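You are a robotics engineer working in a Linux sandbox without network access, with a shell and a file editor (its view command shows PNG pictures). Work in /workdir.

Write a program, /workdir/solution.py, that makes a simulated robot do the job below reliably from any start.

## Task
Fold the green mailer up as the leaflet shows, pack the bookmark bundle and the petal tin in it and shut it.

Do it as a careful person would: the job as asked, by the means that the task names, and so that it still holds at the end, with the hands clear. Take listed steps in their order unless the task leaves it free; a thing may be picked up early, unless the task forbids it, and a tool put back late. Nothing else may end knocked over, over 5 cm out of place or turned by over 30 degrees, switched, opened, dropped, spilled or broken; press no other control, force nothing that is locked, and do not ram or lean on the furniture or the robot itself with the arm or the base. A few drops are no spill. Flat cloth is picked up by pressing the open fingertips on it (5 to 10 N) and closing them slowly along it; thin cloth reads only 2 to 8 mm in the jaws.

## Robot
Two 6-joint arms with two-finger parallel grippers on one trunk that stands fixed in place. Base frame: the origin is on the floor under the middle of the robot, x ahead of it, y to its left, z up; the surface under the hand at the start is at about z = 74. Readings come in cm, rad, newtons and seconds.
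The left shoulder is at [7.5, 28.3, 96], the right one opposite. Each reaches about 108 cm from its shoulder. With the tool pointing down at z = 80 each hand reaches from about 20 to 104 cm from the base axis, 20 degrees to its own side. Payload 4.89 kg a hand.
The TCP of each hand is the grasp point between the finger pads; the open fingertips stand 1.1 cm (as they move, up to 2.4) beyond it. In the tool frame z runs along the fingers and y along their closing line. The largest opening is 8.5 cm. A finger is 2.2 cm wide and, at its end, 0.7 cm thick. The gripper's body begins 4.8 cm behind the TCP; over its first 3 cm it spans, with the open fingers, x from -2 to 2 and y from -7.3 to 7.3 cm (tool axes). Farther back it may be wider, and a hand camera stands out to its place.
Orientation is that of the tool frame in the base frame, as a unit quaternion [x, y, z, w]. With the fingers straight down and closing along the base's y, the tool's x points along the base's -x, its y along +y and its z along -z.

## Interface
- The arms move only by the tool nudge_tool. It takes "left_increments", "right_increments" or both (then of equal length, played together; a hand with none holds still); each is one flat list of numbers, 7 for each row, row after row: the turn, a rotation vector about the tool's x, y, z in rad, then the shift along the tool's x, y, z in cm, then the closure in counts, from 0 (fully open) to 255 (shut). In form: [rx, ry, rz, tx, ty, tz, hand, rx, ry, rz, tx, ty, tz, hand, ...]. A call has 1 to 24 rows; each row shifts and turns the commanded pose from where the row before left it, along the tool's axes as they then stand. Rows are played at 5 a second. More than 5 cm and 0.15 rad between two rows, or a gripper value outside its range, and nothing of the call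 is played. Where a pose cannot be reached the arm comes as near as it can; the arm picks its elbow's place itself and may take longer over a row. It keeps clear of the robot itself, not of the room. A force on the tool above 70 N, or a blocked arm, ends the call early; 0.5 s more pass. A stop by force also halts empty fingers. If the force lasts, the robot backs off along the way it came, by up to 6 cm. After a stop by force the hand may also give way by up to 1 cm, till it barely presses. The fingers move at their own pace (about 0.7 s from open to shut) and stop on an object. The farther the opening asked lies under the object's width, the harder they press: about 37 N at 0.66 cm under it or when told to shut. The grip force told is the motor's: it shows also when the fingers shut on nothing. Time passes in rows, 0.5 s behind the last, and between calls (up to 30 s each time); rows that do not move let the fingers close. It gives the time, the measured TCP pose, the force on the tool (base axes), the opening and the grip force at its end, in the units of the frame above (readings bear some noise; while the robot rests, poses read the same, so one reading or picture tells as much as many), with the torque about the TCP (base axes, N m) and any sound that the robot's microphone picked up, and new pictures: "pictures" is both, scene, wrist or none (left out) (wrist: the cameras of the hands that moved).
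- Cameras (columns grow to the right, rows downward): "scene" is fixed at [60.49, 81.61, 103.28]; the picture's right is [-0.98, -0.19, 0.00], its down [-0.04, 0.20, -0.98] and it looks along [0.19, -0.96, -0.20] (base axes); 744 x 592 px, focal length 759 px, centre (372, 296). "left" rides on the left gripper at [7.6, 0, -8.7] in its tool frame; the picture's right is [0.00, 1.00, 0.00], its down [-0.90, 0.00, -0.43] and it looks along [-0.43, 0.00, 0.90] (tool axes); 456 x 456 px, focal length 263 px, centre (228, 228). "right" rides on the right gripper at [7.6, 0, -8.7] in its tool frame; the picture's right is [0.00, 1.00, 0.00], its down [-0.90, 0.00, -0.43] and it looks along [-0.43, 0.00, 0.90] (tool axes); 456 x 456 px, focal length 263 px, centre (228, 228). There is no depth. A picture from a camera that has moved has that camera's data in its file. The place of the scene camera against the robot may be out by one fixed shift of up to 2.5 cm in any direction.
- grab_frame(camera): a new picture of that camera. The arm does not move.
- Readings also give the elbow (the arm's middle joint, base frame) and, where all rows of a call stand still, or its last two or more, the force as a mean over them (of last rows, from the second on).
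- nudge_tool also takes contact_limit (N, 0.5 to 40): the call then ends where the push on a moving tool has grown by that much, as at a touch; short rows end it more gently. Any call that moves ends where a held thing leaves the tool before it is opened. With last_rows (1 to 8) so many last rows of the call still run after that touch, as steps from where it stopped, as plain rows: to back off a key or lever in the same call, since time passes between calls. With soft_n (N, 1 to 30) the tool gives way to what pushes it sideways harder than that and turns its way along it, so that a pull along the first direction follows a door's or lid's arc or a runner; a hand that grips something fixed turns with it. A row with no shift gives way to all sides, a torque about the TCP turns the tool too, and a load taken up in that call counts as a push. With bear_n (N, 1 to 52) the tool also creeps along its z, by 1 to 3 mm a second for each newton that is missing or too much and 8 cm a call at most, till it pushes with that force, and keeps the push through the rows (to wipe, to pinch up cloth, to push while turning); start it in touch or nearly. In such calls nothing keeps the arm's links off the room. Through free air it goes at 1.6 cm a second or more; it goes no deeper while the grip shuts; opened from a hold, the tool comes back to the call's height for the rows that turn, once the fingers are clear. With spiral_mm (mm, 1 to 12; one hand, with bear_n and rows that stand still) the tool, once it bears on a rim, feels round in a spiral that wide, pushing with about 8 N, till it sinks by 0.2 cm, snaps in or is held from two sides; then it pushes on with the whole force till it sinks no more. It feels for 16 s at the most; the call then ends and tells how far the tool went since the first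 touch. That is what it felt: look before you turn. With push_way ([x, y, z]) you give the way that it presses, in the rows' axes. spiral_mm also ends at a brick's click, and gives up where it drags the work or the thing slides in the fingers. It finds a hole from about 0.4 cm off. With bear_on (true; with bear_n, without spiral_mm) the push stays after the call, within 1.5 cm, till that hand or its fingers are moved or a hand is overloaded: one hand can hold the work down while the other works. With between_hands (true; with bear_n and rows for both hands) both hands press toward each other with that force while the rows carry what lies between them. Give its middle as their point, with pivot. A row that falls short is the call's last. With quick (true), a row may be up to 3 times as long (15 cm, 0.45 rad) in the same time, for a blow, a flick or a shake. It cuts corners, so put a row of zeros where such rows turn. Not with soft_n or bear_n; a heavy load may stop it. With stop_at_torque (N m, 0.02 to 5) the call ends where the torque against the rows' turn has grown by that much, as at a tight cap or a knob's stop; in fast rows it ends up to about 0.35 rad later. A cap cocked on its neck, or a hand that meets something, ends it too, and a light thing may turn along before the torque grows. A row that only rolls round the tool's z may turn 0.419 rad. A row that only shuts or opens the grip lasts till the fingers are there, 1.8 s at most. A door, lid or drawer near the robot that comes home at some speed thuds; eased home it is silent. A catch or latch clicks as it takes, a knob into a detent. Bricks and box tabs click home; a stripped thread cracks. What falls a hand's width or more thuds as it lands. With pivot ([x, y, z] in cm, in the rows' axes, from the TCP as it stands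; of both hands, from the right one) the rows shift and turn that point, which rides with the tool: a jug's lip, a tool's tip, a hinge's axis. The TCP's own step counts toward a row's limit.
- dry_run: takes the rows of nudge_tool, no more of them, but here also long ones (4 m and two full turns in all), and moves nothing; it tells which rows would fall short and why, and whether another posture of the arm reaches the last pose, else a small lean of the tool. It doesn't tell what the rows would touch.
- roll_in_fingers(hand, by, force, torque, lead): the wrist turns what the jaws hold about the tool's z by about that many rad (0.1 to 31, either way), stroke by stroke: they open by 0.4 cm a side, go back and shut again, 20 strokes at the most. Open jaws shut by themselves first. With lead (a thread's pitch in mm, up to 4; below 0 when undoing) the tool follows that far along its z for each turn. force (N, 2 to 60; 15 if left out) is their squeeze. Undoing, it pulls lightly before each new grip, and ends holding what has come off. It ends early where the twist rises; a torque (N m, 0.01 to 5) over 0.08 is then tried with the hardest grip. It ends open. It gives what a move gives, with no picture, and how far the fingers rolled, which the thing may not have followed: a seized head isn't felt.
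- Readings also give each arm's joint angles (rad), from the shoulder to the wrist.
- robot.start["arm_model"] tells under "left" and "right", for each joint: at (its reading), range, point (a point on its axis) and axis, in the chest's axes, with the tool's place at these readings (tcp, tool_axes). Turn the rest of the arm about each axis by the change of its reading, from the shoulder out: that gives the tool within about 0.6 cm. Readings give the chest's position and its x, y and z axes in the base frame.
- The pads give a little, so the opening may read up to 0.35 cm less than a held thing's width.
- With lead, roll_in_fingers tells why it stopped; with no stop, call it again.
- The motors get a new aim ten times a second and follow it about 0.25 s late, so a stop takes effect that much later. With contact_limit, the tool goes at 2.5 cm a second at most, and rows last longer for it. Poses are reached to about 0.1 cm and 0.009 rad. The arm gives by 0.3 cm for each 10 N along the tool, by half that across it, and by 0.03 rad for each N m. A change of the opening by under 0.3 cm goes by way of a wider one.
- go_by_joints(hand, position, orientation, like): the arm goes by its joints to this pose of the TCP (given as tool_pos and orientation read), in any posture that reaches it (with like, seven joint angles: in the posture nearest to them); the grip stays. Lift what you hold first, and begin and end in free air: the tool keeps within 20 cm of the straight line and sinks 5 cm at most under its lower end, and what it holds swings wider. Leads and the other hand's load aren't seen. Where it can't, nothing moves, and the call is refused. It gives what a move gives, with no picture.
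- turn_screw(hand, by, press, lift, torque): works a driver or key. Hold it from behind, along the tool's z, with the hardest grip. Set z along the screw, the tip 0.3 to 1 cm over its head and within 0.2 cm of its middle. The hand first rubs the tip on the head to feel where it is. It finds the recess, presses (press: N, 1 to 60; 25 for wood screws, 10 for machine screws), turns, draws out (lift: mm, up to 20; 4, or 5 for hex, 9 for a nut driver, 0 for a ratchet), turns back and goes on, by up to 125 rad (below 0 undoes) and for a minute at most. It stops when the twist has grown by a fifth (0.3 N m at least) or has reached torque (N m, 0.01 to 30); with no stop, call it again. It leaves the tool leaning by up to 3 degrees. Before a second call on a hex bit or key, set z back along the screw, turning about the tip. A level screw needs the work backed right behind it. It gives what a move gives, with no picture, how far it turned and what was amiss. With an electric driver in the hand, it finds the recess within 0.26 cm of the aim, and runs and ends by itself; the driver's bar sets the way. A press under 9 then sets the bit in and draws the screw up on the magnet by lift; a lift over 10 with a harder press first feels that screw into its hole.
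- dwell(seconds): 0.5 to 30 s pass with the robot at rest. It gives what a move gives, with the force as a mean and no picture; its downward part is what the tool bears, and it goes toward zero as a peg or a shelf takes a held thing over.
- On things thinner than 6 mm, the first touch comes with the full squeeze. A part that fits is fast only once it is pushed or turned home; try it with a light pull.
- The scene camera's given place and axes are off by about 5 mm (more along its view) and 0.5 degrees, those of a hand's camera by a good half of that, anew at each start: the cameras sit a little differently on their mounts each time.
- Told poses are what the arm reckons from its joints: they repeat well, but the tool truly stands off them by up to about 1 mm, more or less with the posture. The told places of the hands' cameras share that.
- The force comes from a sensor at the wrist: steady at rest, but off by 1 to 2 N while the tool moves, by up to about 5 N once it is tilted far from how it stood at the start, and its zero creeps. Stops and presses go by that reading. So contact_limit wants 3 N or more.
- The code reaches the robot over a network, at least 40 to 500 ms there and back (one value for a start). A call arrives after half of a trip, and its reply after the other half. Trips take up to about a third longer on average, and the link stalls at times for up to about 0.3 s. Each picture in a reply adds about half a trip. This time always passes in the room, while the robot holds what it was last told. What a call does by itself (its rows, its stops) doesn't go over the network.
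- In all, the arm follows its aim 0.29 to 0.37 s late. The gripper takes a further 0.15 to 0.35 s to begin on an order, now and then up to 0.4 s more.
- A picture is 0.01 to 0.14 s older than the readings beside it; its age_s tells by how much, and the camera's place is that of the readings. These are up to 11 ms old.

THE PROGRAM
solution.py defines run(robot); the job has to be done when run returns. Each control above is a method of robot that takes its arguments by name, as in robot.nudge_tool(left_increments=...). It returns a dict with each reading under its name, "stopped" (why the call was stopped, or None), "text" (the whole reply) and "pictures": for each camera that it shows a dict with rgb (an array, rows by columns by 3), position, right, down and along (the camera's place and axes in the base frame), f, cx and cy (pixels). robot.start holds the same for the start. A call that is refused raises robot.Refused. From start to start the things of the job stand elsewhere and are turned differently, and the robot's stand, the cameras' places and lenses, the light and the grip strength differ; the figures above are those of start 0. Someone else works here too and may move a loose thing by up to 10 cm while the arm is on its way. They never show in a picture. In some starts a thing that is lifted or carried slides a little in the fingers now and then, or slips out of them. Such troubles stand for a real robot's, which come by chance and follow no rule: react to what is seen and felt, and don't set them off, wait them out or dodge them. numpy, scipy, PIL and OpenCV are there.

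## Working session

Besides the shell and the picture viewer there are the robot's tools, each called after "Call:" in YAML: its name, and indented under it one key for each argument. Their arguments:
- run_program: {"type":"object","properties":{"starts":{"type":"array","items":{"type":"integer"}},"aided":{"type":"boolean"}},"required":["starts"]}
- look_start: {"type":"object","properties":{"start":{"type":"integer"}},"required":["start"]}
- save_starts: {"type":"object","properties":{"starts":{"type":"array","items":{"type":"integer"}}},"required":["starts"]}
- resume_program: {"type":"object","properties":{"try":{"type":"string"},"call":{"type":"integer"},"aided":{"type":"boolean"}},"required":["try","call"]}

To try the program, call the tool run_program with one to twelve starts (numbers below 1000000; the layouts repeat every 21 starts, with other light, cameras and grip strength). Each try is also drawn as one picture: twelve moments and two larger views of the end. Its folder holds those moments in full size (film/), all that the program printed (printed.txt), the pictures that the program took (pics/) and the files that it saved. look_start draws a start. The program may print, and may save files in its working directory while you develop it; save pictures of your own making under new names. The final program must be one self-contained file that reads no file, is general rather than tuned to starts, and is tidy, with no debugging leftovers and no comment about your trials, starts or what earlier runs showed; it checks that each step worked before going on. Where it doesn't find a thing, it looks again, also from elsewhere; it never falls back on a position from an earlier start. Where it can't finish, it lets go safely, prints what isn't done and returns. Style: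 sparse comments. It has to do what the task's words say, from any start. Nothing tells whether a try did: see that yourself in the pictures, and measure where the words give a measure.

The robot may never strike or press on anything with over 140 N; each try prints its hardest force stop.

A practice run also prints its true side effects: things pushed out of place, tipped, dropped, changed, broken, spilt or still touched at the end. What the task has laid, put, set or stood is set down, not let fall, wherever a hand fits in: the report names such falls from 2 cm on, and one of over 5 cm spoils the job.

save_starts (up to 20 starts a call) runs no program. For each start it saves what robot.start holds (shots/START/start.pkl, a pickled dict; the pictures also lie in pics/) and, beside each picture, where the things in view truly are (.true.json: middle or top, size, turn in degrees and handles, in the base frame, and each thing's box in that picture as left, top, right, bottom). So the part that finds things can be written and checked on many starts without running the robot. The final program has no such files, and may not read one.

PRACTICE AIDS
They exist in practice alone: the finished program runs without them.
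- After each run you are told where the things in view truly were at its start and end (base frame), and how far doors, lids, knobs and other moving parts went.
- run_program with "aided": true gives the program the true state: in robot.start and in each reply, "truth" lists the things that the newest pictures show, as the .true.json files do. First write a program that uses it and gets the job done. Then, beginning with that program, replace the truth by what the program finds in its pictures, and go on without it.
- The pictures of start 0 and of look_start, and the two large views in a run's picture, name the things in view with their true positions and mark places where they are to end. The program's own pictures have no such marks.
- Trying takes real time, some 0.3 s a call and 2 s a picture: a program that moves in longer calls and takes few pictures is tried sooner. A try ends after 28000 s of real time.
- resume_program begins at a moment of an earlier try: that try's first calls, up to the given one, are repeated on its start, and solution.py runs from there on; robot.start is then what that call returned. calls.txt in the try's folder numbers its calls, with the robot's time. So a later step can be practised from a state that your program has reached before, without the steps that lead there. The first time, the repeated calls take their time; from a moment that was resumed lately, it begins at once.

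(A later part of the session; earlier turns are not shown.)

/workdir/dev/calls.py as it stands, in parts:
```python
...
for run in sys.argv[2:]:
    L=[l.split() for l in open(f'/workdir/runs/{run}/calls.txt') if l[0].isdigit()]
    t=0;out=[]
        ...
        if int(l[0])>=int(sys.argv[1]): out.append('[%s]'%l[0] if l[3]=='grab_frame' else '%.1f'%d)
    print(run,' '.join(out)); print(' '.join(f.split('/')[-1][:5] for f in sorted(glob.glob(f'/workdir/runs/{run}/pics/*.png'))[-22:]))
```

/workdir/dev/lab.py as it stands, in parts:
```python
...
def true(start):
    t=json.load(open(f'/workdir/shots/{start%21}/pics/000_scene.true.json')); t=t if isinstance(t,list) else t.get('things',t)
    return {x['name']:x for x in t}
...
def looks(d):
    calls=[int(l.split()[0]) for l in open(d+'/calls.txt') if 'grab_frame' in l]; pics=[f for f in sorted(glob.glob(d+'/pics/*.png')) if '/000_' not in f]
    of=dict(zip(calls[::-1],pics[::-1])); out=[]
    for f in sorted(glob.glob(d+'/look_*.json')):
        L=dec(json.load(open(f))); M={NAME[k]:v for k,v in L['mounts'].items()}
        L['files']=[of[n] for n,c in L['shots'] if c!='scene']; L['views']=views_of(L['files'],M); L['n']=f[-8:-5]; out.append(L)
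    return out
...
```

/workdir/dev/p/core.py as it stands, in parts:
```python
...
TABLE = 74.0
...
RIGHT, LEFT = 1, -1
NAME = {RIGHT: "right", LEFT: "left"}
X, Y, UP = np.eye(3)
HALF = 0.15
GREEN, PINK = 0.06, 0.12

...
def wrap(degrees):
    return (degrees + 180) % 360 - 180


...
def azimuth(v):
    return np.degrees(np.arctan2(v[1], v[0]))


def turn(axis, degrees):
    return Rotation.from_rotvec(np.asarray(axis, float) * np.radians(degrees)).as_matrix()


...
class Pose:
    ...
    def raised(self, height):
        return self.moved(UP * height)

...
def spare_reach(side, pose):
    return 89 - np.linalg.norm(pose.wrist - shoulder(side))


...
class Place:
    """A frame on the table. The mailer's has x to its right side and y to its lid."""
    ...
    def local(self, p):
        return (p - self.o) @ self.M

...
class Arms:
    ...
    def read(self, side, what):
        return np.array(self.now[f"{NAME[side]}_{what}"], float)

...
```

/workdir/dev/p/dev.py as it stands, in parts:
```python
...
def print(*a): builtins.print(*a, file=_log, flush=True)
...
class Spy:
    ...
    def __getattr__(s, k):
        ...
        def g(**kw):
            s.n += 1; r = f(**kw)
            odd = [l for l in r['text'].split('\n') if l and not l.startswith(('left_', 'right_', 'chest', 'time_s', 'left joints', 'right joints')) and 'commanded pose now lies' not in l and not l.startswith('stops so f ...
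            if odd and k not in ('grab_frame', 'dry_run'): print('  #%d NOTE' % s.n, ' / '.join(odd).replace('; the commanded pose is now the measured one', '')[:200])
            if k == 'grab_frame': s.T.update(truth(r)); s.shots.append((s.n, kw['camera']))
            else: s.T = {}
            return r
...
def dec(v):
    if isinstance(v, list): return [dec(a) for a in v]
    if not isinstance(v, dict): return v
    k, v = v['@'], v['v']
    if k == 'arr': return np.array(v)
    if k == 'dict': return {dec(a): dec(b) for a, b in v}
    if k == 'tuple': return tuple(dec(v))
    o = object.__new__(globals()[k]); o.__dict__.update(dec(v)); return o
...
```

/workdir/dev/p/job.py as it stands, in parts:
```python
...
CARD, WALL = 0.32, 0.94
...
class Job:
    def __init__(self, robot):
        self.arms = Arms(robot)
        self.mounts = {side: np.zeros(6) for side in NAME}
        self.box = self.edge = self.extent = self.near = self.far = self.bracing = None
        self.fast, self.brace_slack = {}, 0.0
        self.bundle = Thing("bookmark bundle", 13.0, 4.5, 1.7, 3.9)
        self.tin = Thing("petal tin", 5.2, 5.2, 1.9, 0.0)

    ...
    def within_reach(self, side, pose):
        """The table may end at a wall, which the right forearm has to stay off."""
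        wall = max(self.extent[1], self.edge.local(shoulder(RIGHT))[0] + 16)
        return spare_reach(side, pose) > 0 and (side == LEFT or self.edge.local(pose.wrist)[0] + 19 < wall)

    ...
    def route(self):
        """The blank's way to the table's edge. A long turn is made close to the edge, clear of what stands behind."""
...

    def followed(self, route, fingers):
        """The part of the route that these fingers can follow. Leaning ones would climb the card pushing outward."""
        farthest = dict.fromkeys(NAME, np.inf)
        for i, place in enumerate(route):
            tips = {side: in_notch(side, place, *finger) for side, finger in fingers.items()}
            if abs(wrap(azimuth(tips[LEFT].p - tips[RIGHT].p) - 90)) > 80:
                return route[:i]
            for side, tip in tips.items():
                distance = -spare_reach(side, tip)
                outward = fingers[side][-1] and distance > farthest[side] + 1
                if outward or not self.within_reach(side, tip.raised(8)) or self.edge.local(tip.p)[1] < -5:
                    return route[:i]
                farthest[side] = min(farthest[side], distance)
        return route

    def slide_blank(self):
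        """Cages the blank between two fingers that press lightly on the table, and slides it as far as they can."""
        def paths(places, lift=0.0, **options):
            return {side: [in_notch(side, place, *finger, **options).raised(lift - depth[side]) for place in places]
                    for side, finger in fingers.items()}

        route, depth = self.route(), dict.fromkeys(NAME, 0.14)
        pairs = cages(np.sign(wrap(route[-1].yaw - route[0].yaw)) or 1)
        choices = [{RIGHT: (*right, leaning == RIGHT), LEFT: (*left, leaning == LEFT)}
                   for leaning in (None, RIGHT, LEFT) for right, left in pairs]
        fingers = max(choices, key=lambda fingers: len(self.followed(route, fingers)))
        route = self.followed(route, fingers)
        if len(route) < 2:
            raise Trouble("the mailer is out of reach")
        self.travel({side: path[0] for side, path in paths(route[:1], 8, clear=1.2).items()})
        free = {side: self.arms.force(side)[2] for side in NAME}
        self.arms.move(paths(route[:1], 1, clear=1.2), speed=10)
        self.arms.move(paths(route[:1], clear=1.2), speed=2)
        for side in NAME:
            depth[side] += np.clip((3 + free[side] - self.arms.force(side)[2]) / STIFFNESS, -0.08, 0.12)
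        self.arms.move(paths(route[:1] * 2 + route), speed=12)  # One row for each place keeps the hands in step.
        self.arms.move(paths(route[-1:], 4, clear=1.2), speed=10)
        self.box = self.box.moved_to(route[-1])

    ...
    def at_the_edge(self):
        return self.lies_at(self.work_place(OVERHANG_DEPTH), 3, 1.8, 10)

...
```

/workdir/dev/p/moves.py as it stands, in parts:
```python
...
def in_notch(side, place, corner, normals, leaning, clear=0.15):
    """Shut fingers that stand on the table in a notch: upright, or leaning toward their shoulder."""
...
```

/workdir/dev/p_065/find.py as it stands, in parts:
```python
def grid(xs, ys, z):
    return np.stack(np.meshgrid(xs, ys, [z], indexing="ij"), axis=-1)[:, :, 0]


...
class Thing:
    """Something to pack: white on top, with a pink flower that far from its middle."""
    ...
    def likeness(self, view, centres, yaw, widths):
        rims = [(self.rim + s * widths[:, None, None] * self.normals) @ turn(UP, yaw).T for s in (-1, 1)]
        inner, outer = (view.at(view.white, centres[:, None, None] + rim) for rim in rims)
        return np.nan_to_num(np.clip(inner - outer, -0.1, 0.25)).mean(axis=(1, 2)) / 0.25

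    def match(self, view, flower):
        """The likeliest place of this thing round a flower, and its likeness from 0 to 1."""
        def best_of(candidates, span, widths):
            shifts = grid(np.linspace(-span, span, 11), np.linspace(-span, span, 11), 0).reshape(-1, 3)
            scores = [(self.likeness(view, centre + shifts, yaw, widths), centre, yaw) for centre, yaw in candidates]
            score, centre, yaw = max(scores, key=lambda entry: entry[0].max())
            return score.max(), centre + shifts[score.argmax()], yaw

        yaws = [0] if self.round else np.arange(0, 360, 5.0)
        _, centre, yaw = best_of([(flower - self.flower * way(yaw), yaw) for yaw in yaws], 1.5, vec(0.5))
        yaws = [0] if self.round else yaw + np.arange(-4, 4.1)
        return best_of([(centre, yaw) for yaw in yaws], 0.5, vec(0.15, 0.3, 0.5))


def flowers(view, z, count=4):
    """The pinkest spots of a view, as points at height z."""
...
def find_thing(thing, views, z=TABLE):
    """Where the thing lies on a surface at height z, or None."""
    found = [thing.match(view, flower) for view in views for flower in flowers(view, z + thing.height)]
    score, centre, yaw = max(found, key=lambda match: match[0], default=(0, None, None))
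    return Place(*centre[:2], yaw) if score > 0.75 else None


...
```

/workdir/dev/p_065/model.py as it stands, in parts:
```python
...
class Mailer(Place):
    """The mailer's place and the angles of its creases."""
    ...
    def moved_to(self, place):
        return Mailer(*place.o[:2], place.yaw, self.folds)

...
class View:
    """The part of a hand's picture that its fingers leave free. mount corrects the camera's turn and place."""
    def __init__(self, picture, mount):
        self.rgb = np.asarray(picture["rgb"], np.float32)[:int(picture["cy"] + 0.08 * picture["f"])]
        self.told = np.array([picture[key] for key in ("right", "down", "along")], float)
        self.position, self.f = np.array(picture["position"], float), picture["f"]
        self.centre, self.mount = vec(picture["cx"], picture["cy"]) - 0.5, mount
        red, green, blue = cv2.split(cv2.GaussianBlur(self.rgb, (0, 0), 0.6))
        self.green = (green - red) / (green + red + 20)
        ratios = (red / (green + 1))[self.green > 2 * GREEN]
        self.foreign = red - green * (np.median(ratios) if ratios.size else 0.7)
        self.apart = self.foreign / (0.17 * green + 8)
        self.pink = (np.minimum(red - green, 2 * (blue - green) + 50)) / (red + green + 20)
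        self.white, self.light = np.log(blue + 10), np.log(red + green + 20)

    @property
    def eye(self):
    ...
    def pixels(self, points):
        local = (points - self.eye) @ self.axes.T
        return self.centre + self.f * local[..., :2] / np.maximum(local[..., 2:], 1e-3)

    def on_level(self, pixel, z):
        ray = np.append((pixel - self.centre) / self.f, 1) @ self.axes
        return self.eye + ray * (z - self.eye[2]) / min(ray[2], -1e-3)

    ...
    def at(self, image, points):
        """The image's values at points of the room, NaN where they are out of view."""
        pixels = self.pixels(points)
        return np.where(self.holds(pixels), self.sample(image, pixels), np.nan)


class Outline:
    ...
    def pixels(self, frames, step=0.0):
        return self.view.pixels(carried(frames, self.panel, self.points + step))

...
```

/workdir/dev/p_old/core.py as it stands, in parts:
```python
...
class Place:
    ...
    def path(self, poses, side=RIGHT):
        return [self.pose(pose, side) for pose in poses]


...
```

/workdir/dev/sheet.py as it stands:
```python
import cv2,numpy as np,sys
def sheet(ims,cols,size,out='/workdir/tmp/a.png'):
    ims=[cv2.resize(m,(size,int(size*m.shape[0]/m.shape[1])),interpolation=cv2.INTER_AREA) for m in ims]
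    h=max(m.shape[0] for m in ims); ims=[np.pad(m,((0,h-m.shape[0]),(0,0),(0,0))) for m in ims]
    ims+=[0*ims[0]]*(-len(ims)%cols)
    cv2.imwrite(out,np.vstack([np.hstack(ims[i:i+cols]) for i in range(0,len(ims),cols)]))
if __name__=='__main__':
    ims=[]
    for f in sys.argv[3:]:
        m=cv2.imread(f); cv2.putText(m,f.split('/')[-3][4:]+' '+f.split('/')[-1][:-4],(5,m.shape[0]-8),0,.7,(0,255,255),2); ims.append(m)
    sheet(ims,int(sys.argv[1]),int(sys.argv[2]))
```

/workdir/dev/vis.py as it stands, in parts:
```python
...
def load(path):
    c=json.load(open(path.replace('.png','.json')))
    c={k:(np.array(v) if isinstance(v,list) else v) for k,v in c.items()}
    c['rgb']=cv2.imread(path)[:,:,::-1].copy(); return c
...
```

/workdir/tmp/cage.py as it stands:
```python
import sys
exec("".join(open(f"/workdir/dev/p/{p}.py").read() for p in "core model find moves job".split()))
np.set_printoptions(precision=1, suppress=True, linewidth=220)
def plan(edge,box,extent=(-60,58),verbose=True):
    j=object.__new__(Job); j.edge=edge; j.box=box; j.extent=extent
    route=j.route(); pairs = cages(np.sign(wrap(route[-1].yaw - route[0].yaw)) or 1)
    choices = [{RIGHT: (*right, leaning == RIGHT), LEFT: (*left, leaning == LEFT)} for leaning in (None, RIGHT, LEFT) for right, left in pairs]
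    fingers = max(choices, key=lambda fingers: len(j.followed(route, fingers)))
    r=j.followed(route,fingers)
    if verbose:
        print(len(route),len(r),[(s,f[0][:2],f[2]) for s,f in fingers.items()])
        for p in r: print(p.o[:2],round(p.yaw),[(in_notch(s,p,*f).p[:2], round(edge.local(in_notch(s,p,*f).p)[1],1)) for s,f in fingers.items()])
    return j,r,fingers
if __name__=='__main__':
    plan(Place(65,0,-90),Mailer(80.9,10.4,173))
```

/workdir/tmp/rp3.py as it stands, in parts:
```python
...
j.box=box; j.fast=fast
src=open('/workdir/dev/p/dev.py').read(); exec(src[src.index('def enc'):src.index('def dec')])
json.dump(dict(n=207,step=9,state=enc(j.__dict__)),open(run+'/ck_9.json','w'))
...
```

```bash
cd /workdir; python3 - <<'E'
s=open('dev/p/job.py').read()
old=s[s.index('    def followed'):s.index('    def slide_blank')]
new='''    def followed(self, route, fingers):
        """The part of the route that these fingers can follow.

        Leaning ones would climb the card pushing outward, and one that has left the table would catch on its edge.
        """
        farthest, off_table = dict.fromkeys(NAME, np.inf), dict.fromkeys(NAME, False)
        for i, place in enumerate(route):
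            tips = {side: in_notch(side, place, *finger) for side, finger in fingers.items()}
            if abs(wrap(azimuth(tips[LEFT].p - tips[RIGHT].p) - 90)) > 80:
                return route[:i]
            for side, tip in tips.items():
                distance, depth = -spare_reach(side, tip), self.edge.local(tip.p)[1]
                outward = fingers[side][-1] and distance > farthest[side] + 1
                if outward or off_table[side] and depth > -0.8 or not self.within_reach(side, tip.raised(8)):
                    return route[:i]
                farthest[side], off_table[side] = min(farthest[side], distance), off_table[side] or depth < -1
        return route

'''
open('dev/p/job.py','w').write(s.replace(old,new))
E
sed -i 's/(d>-1)/(d>-.8)/' tmp/fuzz.py; python3 tmp/fuzz.py 0 600 | tail -70 | awk '{print}' | cut -c1-220 | tail -60
cat > tmp/real.py <<'E'
exec(open('/workdir/tmp/cage.py').read().split("if __name__")[0])
import json
EDGE={2:65,10:64.5,12:64.5,16:65}
for l in range(21):
    T={x['name']:x for x in json.load(open(f'/workdir/shots/{l}/pics/000_scene.true.json'))['things']}; t=T['green mailer']
    edge=Place(EDGE.get(l,59.5),0,-90) if l!=7 else Place(42.4,-42.1,-134.8); ext=((-50,68) if l in(3,6,8,10,12,13,15,16,20) else (-60,58)) if l!=7 else(-70,49)
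    box=Mailer(*t['centre'][:2],t['yaw']); out=[]
    for k in range(10):
        j,r,f=plan(edge,box,ext,False)
        if j.at_the_edge() or len(r)<2: break
        box=box.moved_to(r[-1]); out.append('%s%d/%.0f'%(''.join('%d%s'%(g[0][0],'L' if g[2] else ',') for g in f.values()),wrap(box.yaw-edge.yaw),min(edge.local(in_notch(s,p,*g).p)[1] for p in r for s,g in f.items())))
    print(l,j.at_the_edge(),out)
E
python3 tmp/real.py; sed 's#dev/p/#dev/p_065/#' tmp/cage.py > tmp/cage0.py; sed 's#cage.py#cage0.py#' tmp/real.py > tmp/real0.py; python3 tmp/real0.py
```

```text
65 stuck (array([-7., 23.]), 44) -> [-7. 23.] 44
59 stuck (array([-9., 25.]), 39) -> [-9. 25.] 39
L7 stuck (array([-13.,  23.]), -43) -> [-13.  23.] -43
L7 stuck (array([14., 26.]), -5) -> [14. 26.] -5
65 stuck (array([16., 26.]), 48) -> [16. 26.] 48
L7 stuck (array([ 7., 22.]), -8) -> [ 7. 22.] -8
65 stuck (array([16., 21.]), -35) -> [16. 21.] -35
L7 stuck (array([ 2., 24.]), -19) -> [ 2. 24.] -19
65 stuck (array([ 7., 21.]), -42) -> [ 7. 21.] -42
65 stuck (array([-11.,  20.]), 31) -> [-11.  20.] 31
59 stuck (array([20., 24.]), -38) -> [20. 24.] -38
L7 stuck (array([-1., 23.]), 0) -> [-1. 23.] 0
65 stuck (array([10., 25.]), 41) -> [10. 25.] 41
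L7 stuck (array([-12.,  23.]), -34) -> [-12.  23.] -34
L7 stuck (array([-3., 25.]), 92) -> [-3. 25.] 92
65 stuck (array([-14.,  25.]), 33) -> [-14.  25.] 33
L7 stuck (array([ 5., 22.]), -14) -> [ 5. 22.] -14
65 stuck (array([-12.,  26.]), 40) -> [-12.  26.] 40
L7 stuck (array([-5., 23.]), 1) -> [-5. 23.] 1
L7 stuck (array([-8., 25.]), 120) -> [-8. 25.] 120
65 stuck (array([12., 26.]), -58) -> [12. 26.] -58
L7 stuck (array([-15.,  23.]), 48) -> [-15.  23.] 48
L7 stuck (array([-2., 25.]), -21) -> [-2. 25.] -21
65 stuck (array([ 7., 22.]), 47) -> [ 7. 22.] 47
59 stuck (array([17., 24.]), -40) -> [17. 24.] -40
65 stuck (array([-8., 19.]), 39) -> [-8. 19.] 39
L7 stuck (array([-5., 19.]), -26) -> [-5. 19.] -26
65 stuck (array([ 1., 23.]), 49) -> [ 1. 23.] 49
L7 stuck (array([-0., 25.]), -32) -> [-0. 25.] -32
L7 stuck (array([-2., 22.]), -7) -> [-2. 22.] -7
65 stuck (array([10., 21.]), -49) -> [10. 21.] -49
L7 stuck (array([-10.,  21.]), -26) -> [-10.  21.] -26
L7 stuck (array([-14.,  23.]), -4) -> [-14.  23.] -4
65 stuck (array([ 4., 25.]), 52) -> [ 4. 25.] 52
L7 stuck (array([-2., 21.]), -5) -> [-2. 21.] -5
65 stuck (array([-12.,  25.]), -6) -> [-12.  25.] -6
[(('59', 'ok'), 186), (('59', 'stuck'), 3), (('65', 'ok'), 170), (('65', 'stuck'), 15), (('L7', 'ok'), 160), (('L7', 'stuck'), 18)]
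0 True ['14,-14L0/-2']
1 True ['-8,14,-78/-3', '8,-14,-11/3', '14,-14,0/-3']
2 True ['-8,14,-95/1', '8,-14L-34/4', '14,-14,0/-4']
3 True ['-14,8,65/-4', '14,-8,0/-2']
4 True ['14,-14,0/-2']
5 True ['14,-8,0/-2']
6 True ['-8,14,-78/-3', '8,-14,-11/3', '14,-14,0/-3']
7 True ['14,-14L0/-0']
8 True ['14,-14L0/-2']
9 True ['14L-14,0/-2']
10 True ['14L-14,0/-4']
11 True ['8L-14,0/-2']
12 True ['-8,14,-93/0', '8,-14L-31/4', '14,-14,0/-4']
13 True ['14,-8,0/-2']
14 True ['14,-14L0/-2']
15 True ['8L-14,0/-2']
16 True ['-8,14,-95/1', '8,-14L-34/4', '14,-14,0/-4']
17 True ['14,-14,0/-2']
18 True ['14,-14,0/-2']
19 True ['14,-14,0/-2']
20 True ['14,-8,0/-2']
0 True ['14,-14L0/-2']
1 True ['-8,14,-78/-3', '8,-14,-13/4', '14,-14,0/-3']
2 True ['-8,14,-96/1', '8,-14L-35/3', '14,-14,0/-4']
3 True ['-14,8,68/-4', '14,-8,0/-2']
4 True ['14,-14,0/-2']
5 True ['14,-8,0/-2']
6 True ['-8,14,-79/-2', '8,-14,-13/4', '14,-14,0/-3']
7 True ['14,-14L0/-0']
8 True ['14,-14L0/-2']
9 True ['14L-14,0/-2']
10 True ['14L-14,0/-4']
11 True ['8L-14,0/-2']
12 True ['-8,14,-93/0', '8,-14L-31/4', '14,-14,0/-4']
13 True ['14,-8,0/-2']
14 True ['14,-14L0/-2']
15 True ['8L-14,0/-2']
16 True ['-8,14,-94/0', '8,-14L-35/4', '14,-14,0/-4']
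17 True ['14,-14,0/-2']
18 True ['14,-14,0/-2']
19 True ['14,-14,0/-2']
20 True ['14,-8,0/-2']
```

```bash
cd /workdir; cat > tmp/tinscore.py <<'E'
import sys, json, glob, os, pickle
exec("".join(open(f"/workdir/dev/p/{p}.py").read() for p in "core model find moves job".split()))
from PIL import Image
src=open('/workdir/dev/p/dev.py').read(); exec(src[src.index('def dec'):src.index('OPT =')])
def pic(f):
    d=json.load(open(f[:-4]+'.json')); d['rgb']=np.array(Image.open(f).convert('RGB')); return d
data=[]
for run in sorted(glob.glob('/workdir/runs/0[56]*')):
    grabs=[int(l.split()[0]) for l in open(run+'/calls.txt') if l[0].isdigit() and 'grab_frame' in l] if os.path.exists(run+'/calls.txt') else []
    files=[f for f in sorted(glob.glob(run+'/pics/*.png')) if '/000_' not in f]
    if len(files)!=len(grabs): continue
    for f in sorted(glob.glob(run+'/look_*.json')):
        d=dec(json.load(open(f)))
        if d['name'] not in ('pack','packed') or 'bookmark bundle' not in d['truth']: continue
        T=d['truth']; b=T['bookmark bundle']
        if np.linalg.norm(d['after'].local(np.array(b['centre']))[:2])>3 or b['centre'][2]>75.5: continue
        data.append((run[-12:],d['after'],[(files[grabs.index(n)],d['mounts'][1 if c=='right' else -1]) for n,c in d['shots'][-2:]],b,T.get('petal tin')))
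pickle.dump([(r,(*b.o[:2],b.yaw),v,x,y) for r,b,v,x,y in data],open('/workdir/tmp/packs.pkl','wb')); print(len(data))
E
python3 tmp/tinscore.py
cat > tmp/ts2.py <<'E'
exec(open('/workdir/tmp/tinscore.py').read().split("data=[]")[0])
tin=Thing("petal tin", 5.2, 5.2, 1.9, 0.0); bun=Thing("bookmark bundle", 13.0, 4.5, 1.7, 3.9)
rows=[]
for r,b,vs,B,T in pickle.load(open('/workdir/tmp/packs.pkl','rb')):
    box=Place(*b); inside=T and np.linalg.norm(box.local(np.array(T['centre']))[:2])<3
    tr=[];fa=[]
    for f,m in vs:
        v=View(pic(f),m)
        for fl in flowers(v,TABLE+CARD+1.7+1.9):
            if np.abs(box.local(fl)[:2]).max()>9: continue
            s,c,_=tin.match(v,fl); sb=bun.match(v,v.on_level(v.pixels(fl),TABLE+CARD+1.7))[0]
            ring=v.at(v.pink,fl+grid(np.linspace(-.5,.5,5),np.linspace(-.5,.5,5),0))
            true=inside and np.linalg.norm(c[:2]-T['centre'][:2])<1.2
            (tr if true else fa).append((s,sb,np.nanmin(ring),np.linalg.norm(c-fl)))
    rows.append((bool(inside),tr,fa))
pickle.dump(rows,open('/workdir/tmp/ts2.pkl','wb'))
np.set_printoptions(precision=2,suppress=True,linewidth=200)
P=[0,5,25,50,75,95,100]
t=np.array([x for i,a,b in rows for x in a]); print('true',len(t));print(np.percentile(t,P,axis=0).T)
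print('best true',np.percentile([max([x[0] for x in a],default=0) for i,a,b in rows if i],P))
t=np.array([x for i,a,b in rows if not i for x in b]); print('false',len(t));print(np.percentile(t,P,axis=0).T)
E
python3 tmp/ts2.py
```

```text
71
true 60
[[0.82 0.84 0.93 0.95 0.97 0.98 0.99]
 [0.57 0.59 0.63 0.66 0.69 0.72 0.99]
 [0.01 0.07 0.11 0.14 0.17 0.21 0.23]
 [0.2  0.32 0.41 0.56 0.67 0.76 0.9 ]]
best true [0.86 0.9  0.95 0.96 0.98 0.98 0.99]
false 92
[[ 0.27  0.39  0.72  0.74  0.75  0.77  0.78]
 [ 0.46  0.53  1.    1.    1.    1.    1.  ]
 [-0.5  -0.47 -0.45 -0.42 -0.39 -0.14  0.13]
 [ 0.5   0.91  1.1   1.1   1.2   2.    2.19]]
```

```bash
cd /workdir; cat > tmp/ts3.py <<'E'
exec(open('/workdir/tmp/tinscore.py').read().split("data=[]")[0])
tin=Thing("petal tin", 5.2, 5.2, 1.9, 0.0); bun=Thing("bookmark bundle", 13.0, 4.5, 1.7, 3.9)
TR={}
for l in range(21):
    T={}
    for k in('scene','left','right'): T.update({x['name']:x for x in json.load(open(f'/workdir/shots/{l}/pics/000_{k}.true.json'))['things']})
    TR[l]=T
out={tin.name:[],bun.name:[]}; seen=set()
for run in sorted(glob.glob('/workdir/runs/0[56]*')):
    n=int(run.split('start')[-1]); fs=sorted(glob.glob(run+'/pics/00[23]_*.png'))
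    if len(fs)<2 or n in seen: continue
    seen.add(n); vs=[View(pic(f),np.zeros(6)) for f in fs]
    for th in (tin,bun):
        c0=np.array(TR[n%21][th.name]['centre'][:2]); M=[th.match(v,fl) for v in vs for fl in flowers(v,TABLE+th.height)]
        out[th.name].append((max([s for s,c,y in M if np.linalg.norm(c[:2]-c0)<3],default=0),max([s for s,c,y in M if np.linalg.norm(c[:2]-c0)>=3],default=0),n))
for k,v in out.items():
    print(k,len(v),'true',[(round(a,2),n) for a,b,n in sorted(v)[:12]],'false',[(round(b,2),n) for a,b,n in sorted(v,key=lambda x:-x[1])[:6]])
E
python3 tmp/ts3.py | sed 's/np.float[0-9]*//g'
```

```text
petal tin 62 true [(0, 112), (0, 217), (0, 133), (0, 7), (0, 70), (0, 91), ((0.54), 58), ((0.71), 247), ((0.78), 10), ((0.83), 40), ((0.84), 109), ((0.85), 241)] false [((0.68), 46), ((0.66), 237), ((0.66), 0), ((0.66), 241), ((0.66), 48), ((0.66), 39)]
bookmark bundle 62 true [(0, 112), (0, 217), (0, 45), (0, 58), (0, 230), ((0.31), 247), ((0.37), 133), ((0.5), 70), ((0.52), 242), ((0.58), 40), ((0.69), 109), ((0.78), 66)] false [((0.6), 246), ((0.6), 8), ((0.55), 120), ((0.54), 239), ((0.53), 107), ((0.53), 212)]
```

```bash
cd /workdir; cat > tmp/ts4.py <<'E'
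exec(open('/workdir/tmp/tinscore.py').read().split("data=[]")[0])
import re
TH={'al tin':Thing("petal tin", 5.2, 5.2, 1.9, 0.0),'bundle':Thing("bookmark bundle", 13.0, 4.5, 1.7, 3.9)}
out={k:[] for k in TH}
for run in sorted(glob.glob('/workdir/runs/0[456]*')):
    if not os.path.exists(run+'/log.txt') or not os.path.exists(run+'/calls.txt'): continue
    grabs=[int(l.split()[0]) for l in open(run+'/calls.txt') if l[0].isdigit() and 'grab_frame' in l]
    files=[f for f in sorted(glob.glob(run+'/pics/*.png')) if '/000_' not in f]
    if len(files)!=len(grabs): continue
    for n,k in re.findall(r'#(\d+) \d+s spot (al tin|bundle) ',open(run+'/log.txt').read()):
        if int(n) not in grabs: continue
        f=files[grabs.index(int(n))]; v=View(pic(f),np.zeros(6)); th=TH[k]
        out[k].append((round(float(max([th.match(v,fl)[0] for fl in flowers(v,TABLE+th.height)],default=0)),2),f[14:-4].replace('/pics','')))
for k,v in out.items(): print(k,len(v),sorted(v)[:8])
sc=[]
for r,b,vs,B,T in pickle.load(open('/workdir/tmp/packs.pkl','rb')):
    if T and np.linalg.norm(Place(*b).local(np.array(T['centre']))[:2])<3: continue
    th=TH['bundle']; V=[View(pic(f),m) for f,m in vs]
    sc.append(round(float(max(th.match(v,fl)[0] for v in V for fl in flowers(v,TABLE+CARD+1.7))),2))
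print(sorted(sc)[:8])
E
python3 tmp/ts4.py
```

```text
al tin 81 [(0.79, '060_start109/247_right'), (0.8, '068_start7/331_right'), (0.81, '051_start46/245_right'), (0.83, '061_start131/034_right'), (0.86, '061_start130/237_right'), (0.92, '050_start40/247_right'), (0.92, '060_start109/234_right'), (0.94, '050_start25/230_right')]
bundle 211 [(0.76, '068_start0/278_left'), (0.8, '046_start45/011_left'), (0.8, '063_start45/011_left'), (0.85, '068_start9/247_left'), (0.87, '060_start113/007_left'), (0.88, '050_start32/027_left'), (0.88, '063_start213/007_left'), (0.88, '068_start9/019_left')]
[0.94, 1.0, 1.0, 1.0, 1.0, 1.0, 1.0, 1.0]
```

```bash
cd /workdir; python3 dev/sheet.py 4 400 runs/060_start109/pics/247_right.png runs/068_start7/pics/331_right.png runs/051_start46/pics/245_right.png runs/061_start131/pics/034_right.png runs/068_start0/pics/278_left.png runs/046_start45/pics/011_left.png runs/068_start9/pics/247_left.png runs/060_start113/pics/007_left.png
```

```text
(no output)
```

View /workdir/tmp/a.png

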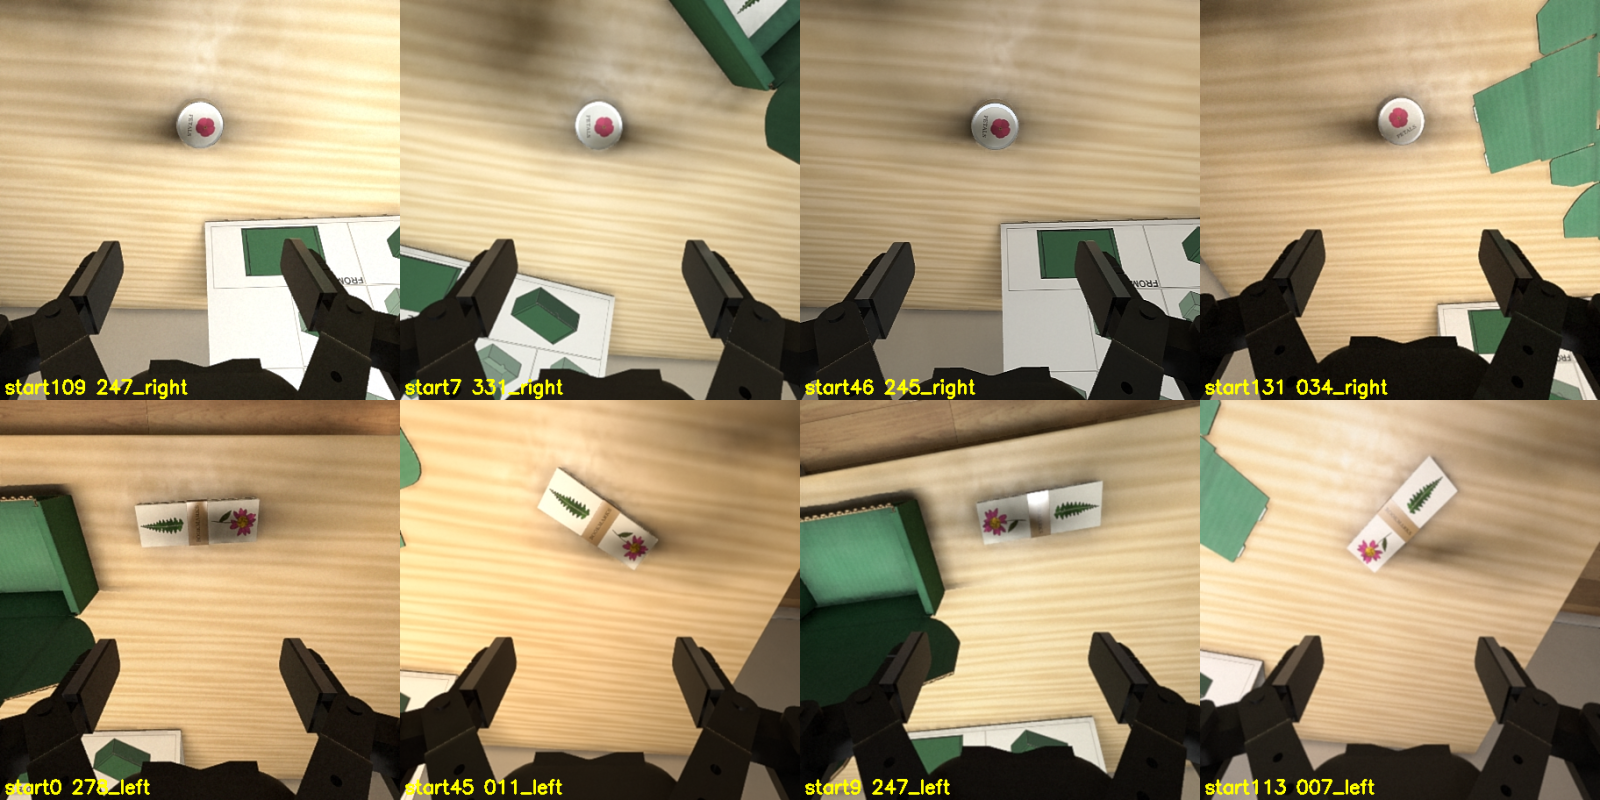

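```bash
cd /workdir; python3 - <<'E'
s=open('dev/p/model.py').read()
s=s.replace("""        self.white, self.light = np.log(blue + 10), np.log(red + green + 20)
""","""        self.white, self.light = np.log(blue + 10), np.log(red + green + 20)
        self.pale = self.white - np.log(np.maximum(red, blue) + 10)
""")
open('dev/p/model.py','w').write(s)
s=open('dev/p/find.py').read()
old=s[s.index("        rims = [(self.rim + s * widths"):s.index("    def match(")]
new='''        inner, outer = (centres[:, None, None] + (self.rim + s * widths[:, None, None] * self.normals) @ turn(UP, yaw).T
                        for s in (-1, 1))
        rise = np.maximum(*(view.at(image, inner) - view.at(image, outer) for image in (view.white, view.pale)))
        return np.nan_to_num(np.clip(rise, -0.1, 0.25)).mean(axis=(1, 2)) / 0.25

    def could_bear(self, view, flower):
        """The flower on the tin has no yellow heart."""
        heart = flower + grid(np.linspace(-0.5, 0.5, 5), np.linspace(-0.5, 0.5, 5), 0)
        return not (self.round and (view.at(view.pink, heart) < YELLOW).any())

'''
s=s.replace(old,new)
s=s.replace("""    found = [thing.match(view, flower) for view in views for flower in flowers(view, z + thing.height)]
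""","""    found = [thing.match(view, flower) for view in views for flower in flowers(view, z + thing.height)
             if thing.could_bear(view, flower)]
""")
open('dev/p/find.py','w').write(s)
s=open('dev/p/core.py').read()
s=s.replace("GREEN, PINK = 0.06, 0.12","GREEN, PINK, YELLOW = 0.06, 0.12, -0.22")
open('dev/p/core.py','w').write(s)
E
sed -i 's/for fl in flowers(v,TABLE+th.height)\]/for fl in flowers(v,TABLE+th.height) if th.could_bear(v,fl)]/' tmp/ts3.py tmp/ts4.py
sed -i 's/if np.abs(box.local(fl)\[:2\]).max()>9: continue/if np.abs(box.local(fl)[:2]).max()>9 or not tin.could_bear(v,fl): continue/' tmp/ts2.py
(python3 tmp/ts2.py; python3 tmp/ts3.py) > tmp/o1.txt & python3 tmp/ts4.py; wait; sed 's/np.float[0-9]*//g' tmp/o1.txt
```

```text
al tin 81 [(0.85, '068_start7/331_right'), (0.92, '061_start130/237_right'), (0.93, '050_start40/247_right'), (0.93, '061_start131/034_right'), (0.94, '051_start46/245_right'), (0.95, '060_start109/247_right'), (0.96, '050_start40/039_right'), (0.97, '050_start40/263_right')]
bundle 211 [(0.88, '060_start113/007_left'), (0.89, '068_start9/247_left'), (0.9, '046_start45/011_left'), (0.9, '050_start32/027_left'), (0.9, '050_start66/228_left'), (0.9, '063_start45/011_left'), (0.9, '068_start0/278_left'), (0.91, '044_start29/019_left')]
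[0.94, 1.0, 1.0, 1.0, 1.0, 1.0, 1.0, 1.0]
true 60
[[0.82 0.84 0.93 0.95 0.97 0.98 0.99]
 [0.64 0.65 0.68 0.7  0.73 0.75 0.99]
 [0.01 0.07 0.11 0.14 0.17 0.21 0.23]
 [0.22 0.32 0.41 0.56 0.67 0.76 0.9 ]]
best true [0.87 0.9  0.95 0.96 0.98 0.98 0.99]
false 10
[[ 0.42  0.43  0.45  0.49  0.51  0.57  0.6 ]
 [ 0.53  0.55  0.58  0.62  0.66  0.69  0.69]
 [-0.19 -0.18 -0.14 -0.14 -0.14  0.01  0.13]
 [ 0.5   1.12  1.91  2.02  2.13  2.19  2.19]]
petal tin 62 true [(0, 112), (0, 217), (0, 133), (0, 70), (0, 7), (0, 91), ((0.54), 58), ((0.71), 247), ((0.78), 10), ((0.83), 40), ((0.84), 109), ((0.85), 241)] false [((0.69), 46), ((0.67), 10), ((0.67), 248), ((0.66), 107), ((0.66), 222), ((0.66), 246)]
bookmark bundle 62 true [(0, 112), (0, 217), (0, 58), (0, 45), (0, 230), ((0.32), 247), ((0.37), 133), ((0.5), 70), ((0.52), 242), ((0.58), 40), ((0.69), 109), ((0.79), 66)] false [((0.65), 246), ((0.62), 8), ((0.6), 239), ((0.59), 48), ((0.58), 237), ((0.58), 105)]
```

```bash
cd /workdir/dev; ls p; wc -l p/*; cat mk
```

```text
core.py
dev.py
find.py
job.py
model.py
moves.py
ops0.py
  245 p/core.py
  110 p/dev.py
  181 p/find.py
  628 p/job.py
  248 p/model.py
  177 p/moves.py
  301 p/ops0.py
 1890 total
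#!/bin/bash
# mk "OPT updates" [run ck]   (mk final = no dev part)
cd /workdir; : > solution.py
for p in core model find moves job; do cat dev/p/$p.py >> solution.py; done
if [ "$1" != final ]; then
cat dev/p/dev.py >> solution.py; echo "OPT.update($1)" >> solution.py
if [ -n "$2" ]; then f=$(ls runs/$2*/ck_$3.json); echo "CK = json.loads('''$(cat $f)''')" >> solution.py; python3 -c "import json;print('resume','$(basename $(dirname $f))',json.load(open('$f'))['n'])"; fi
[ -n "$EXTRA" ] && cat $EXTRA >> solution.py
fi
python3 -m py_compile solution.py
```

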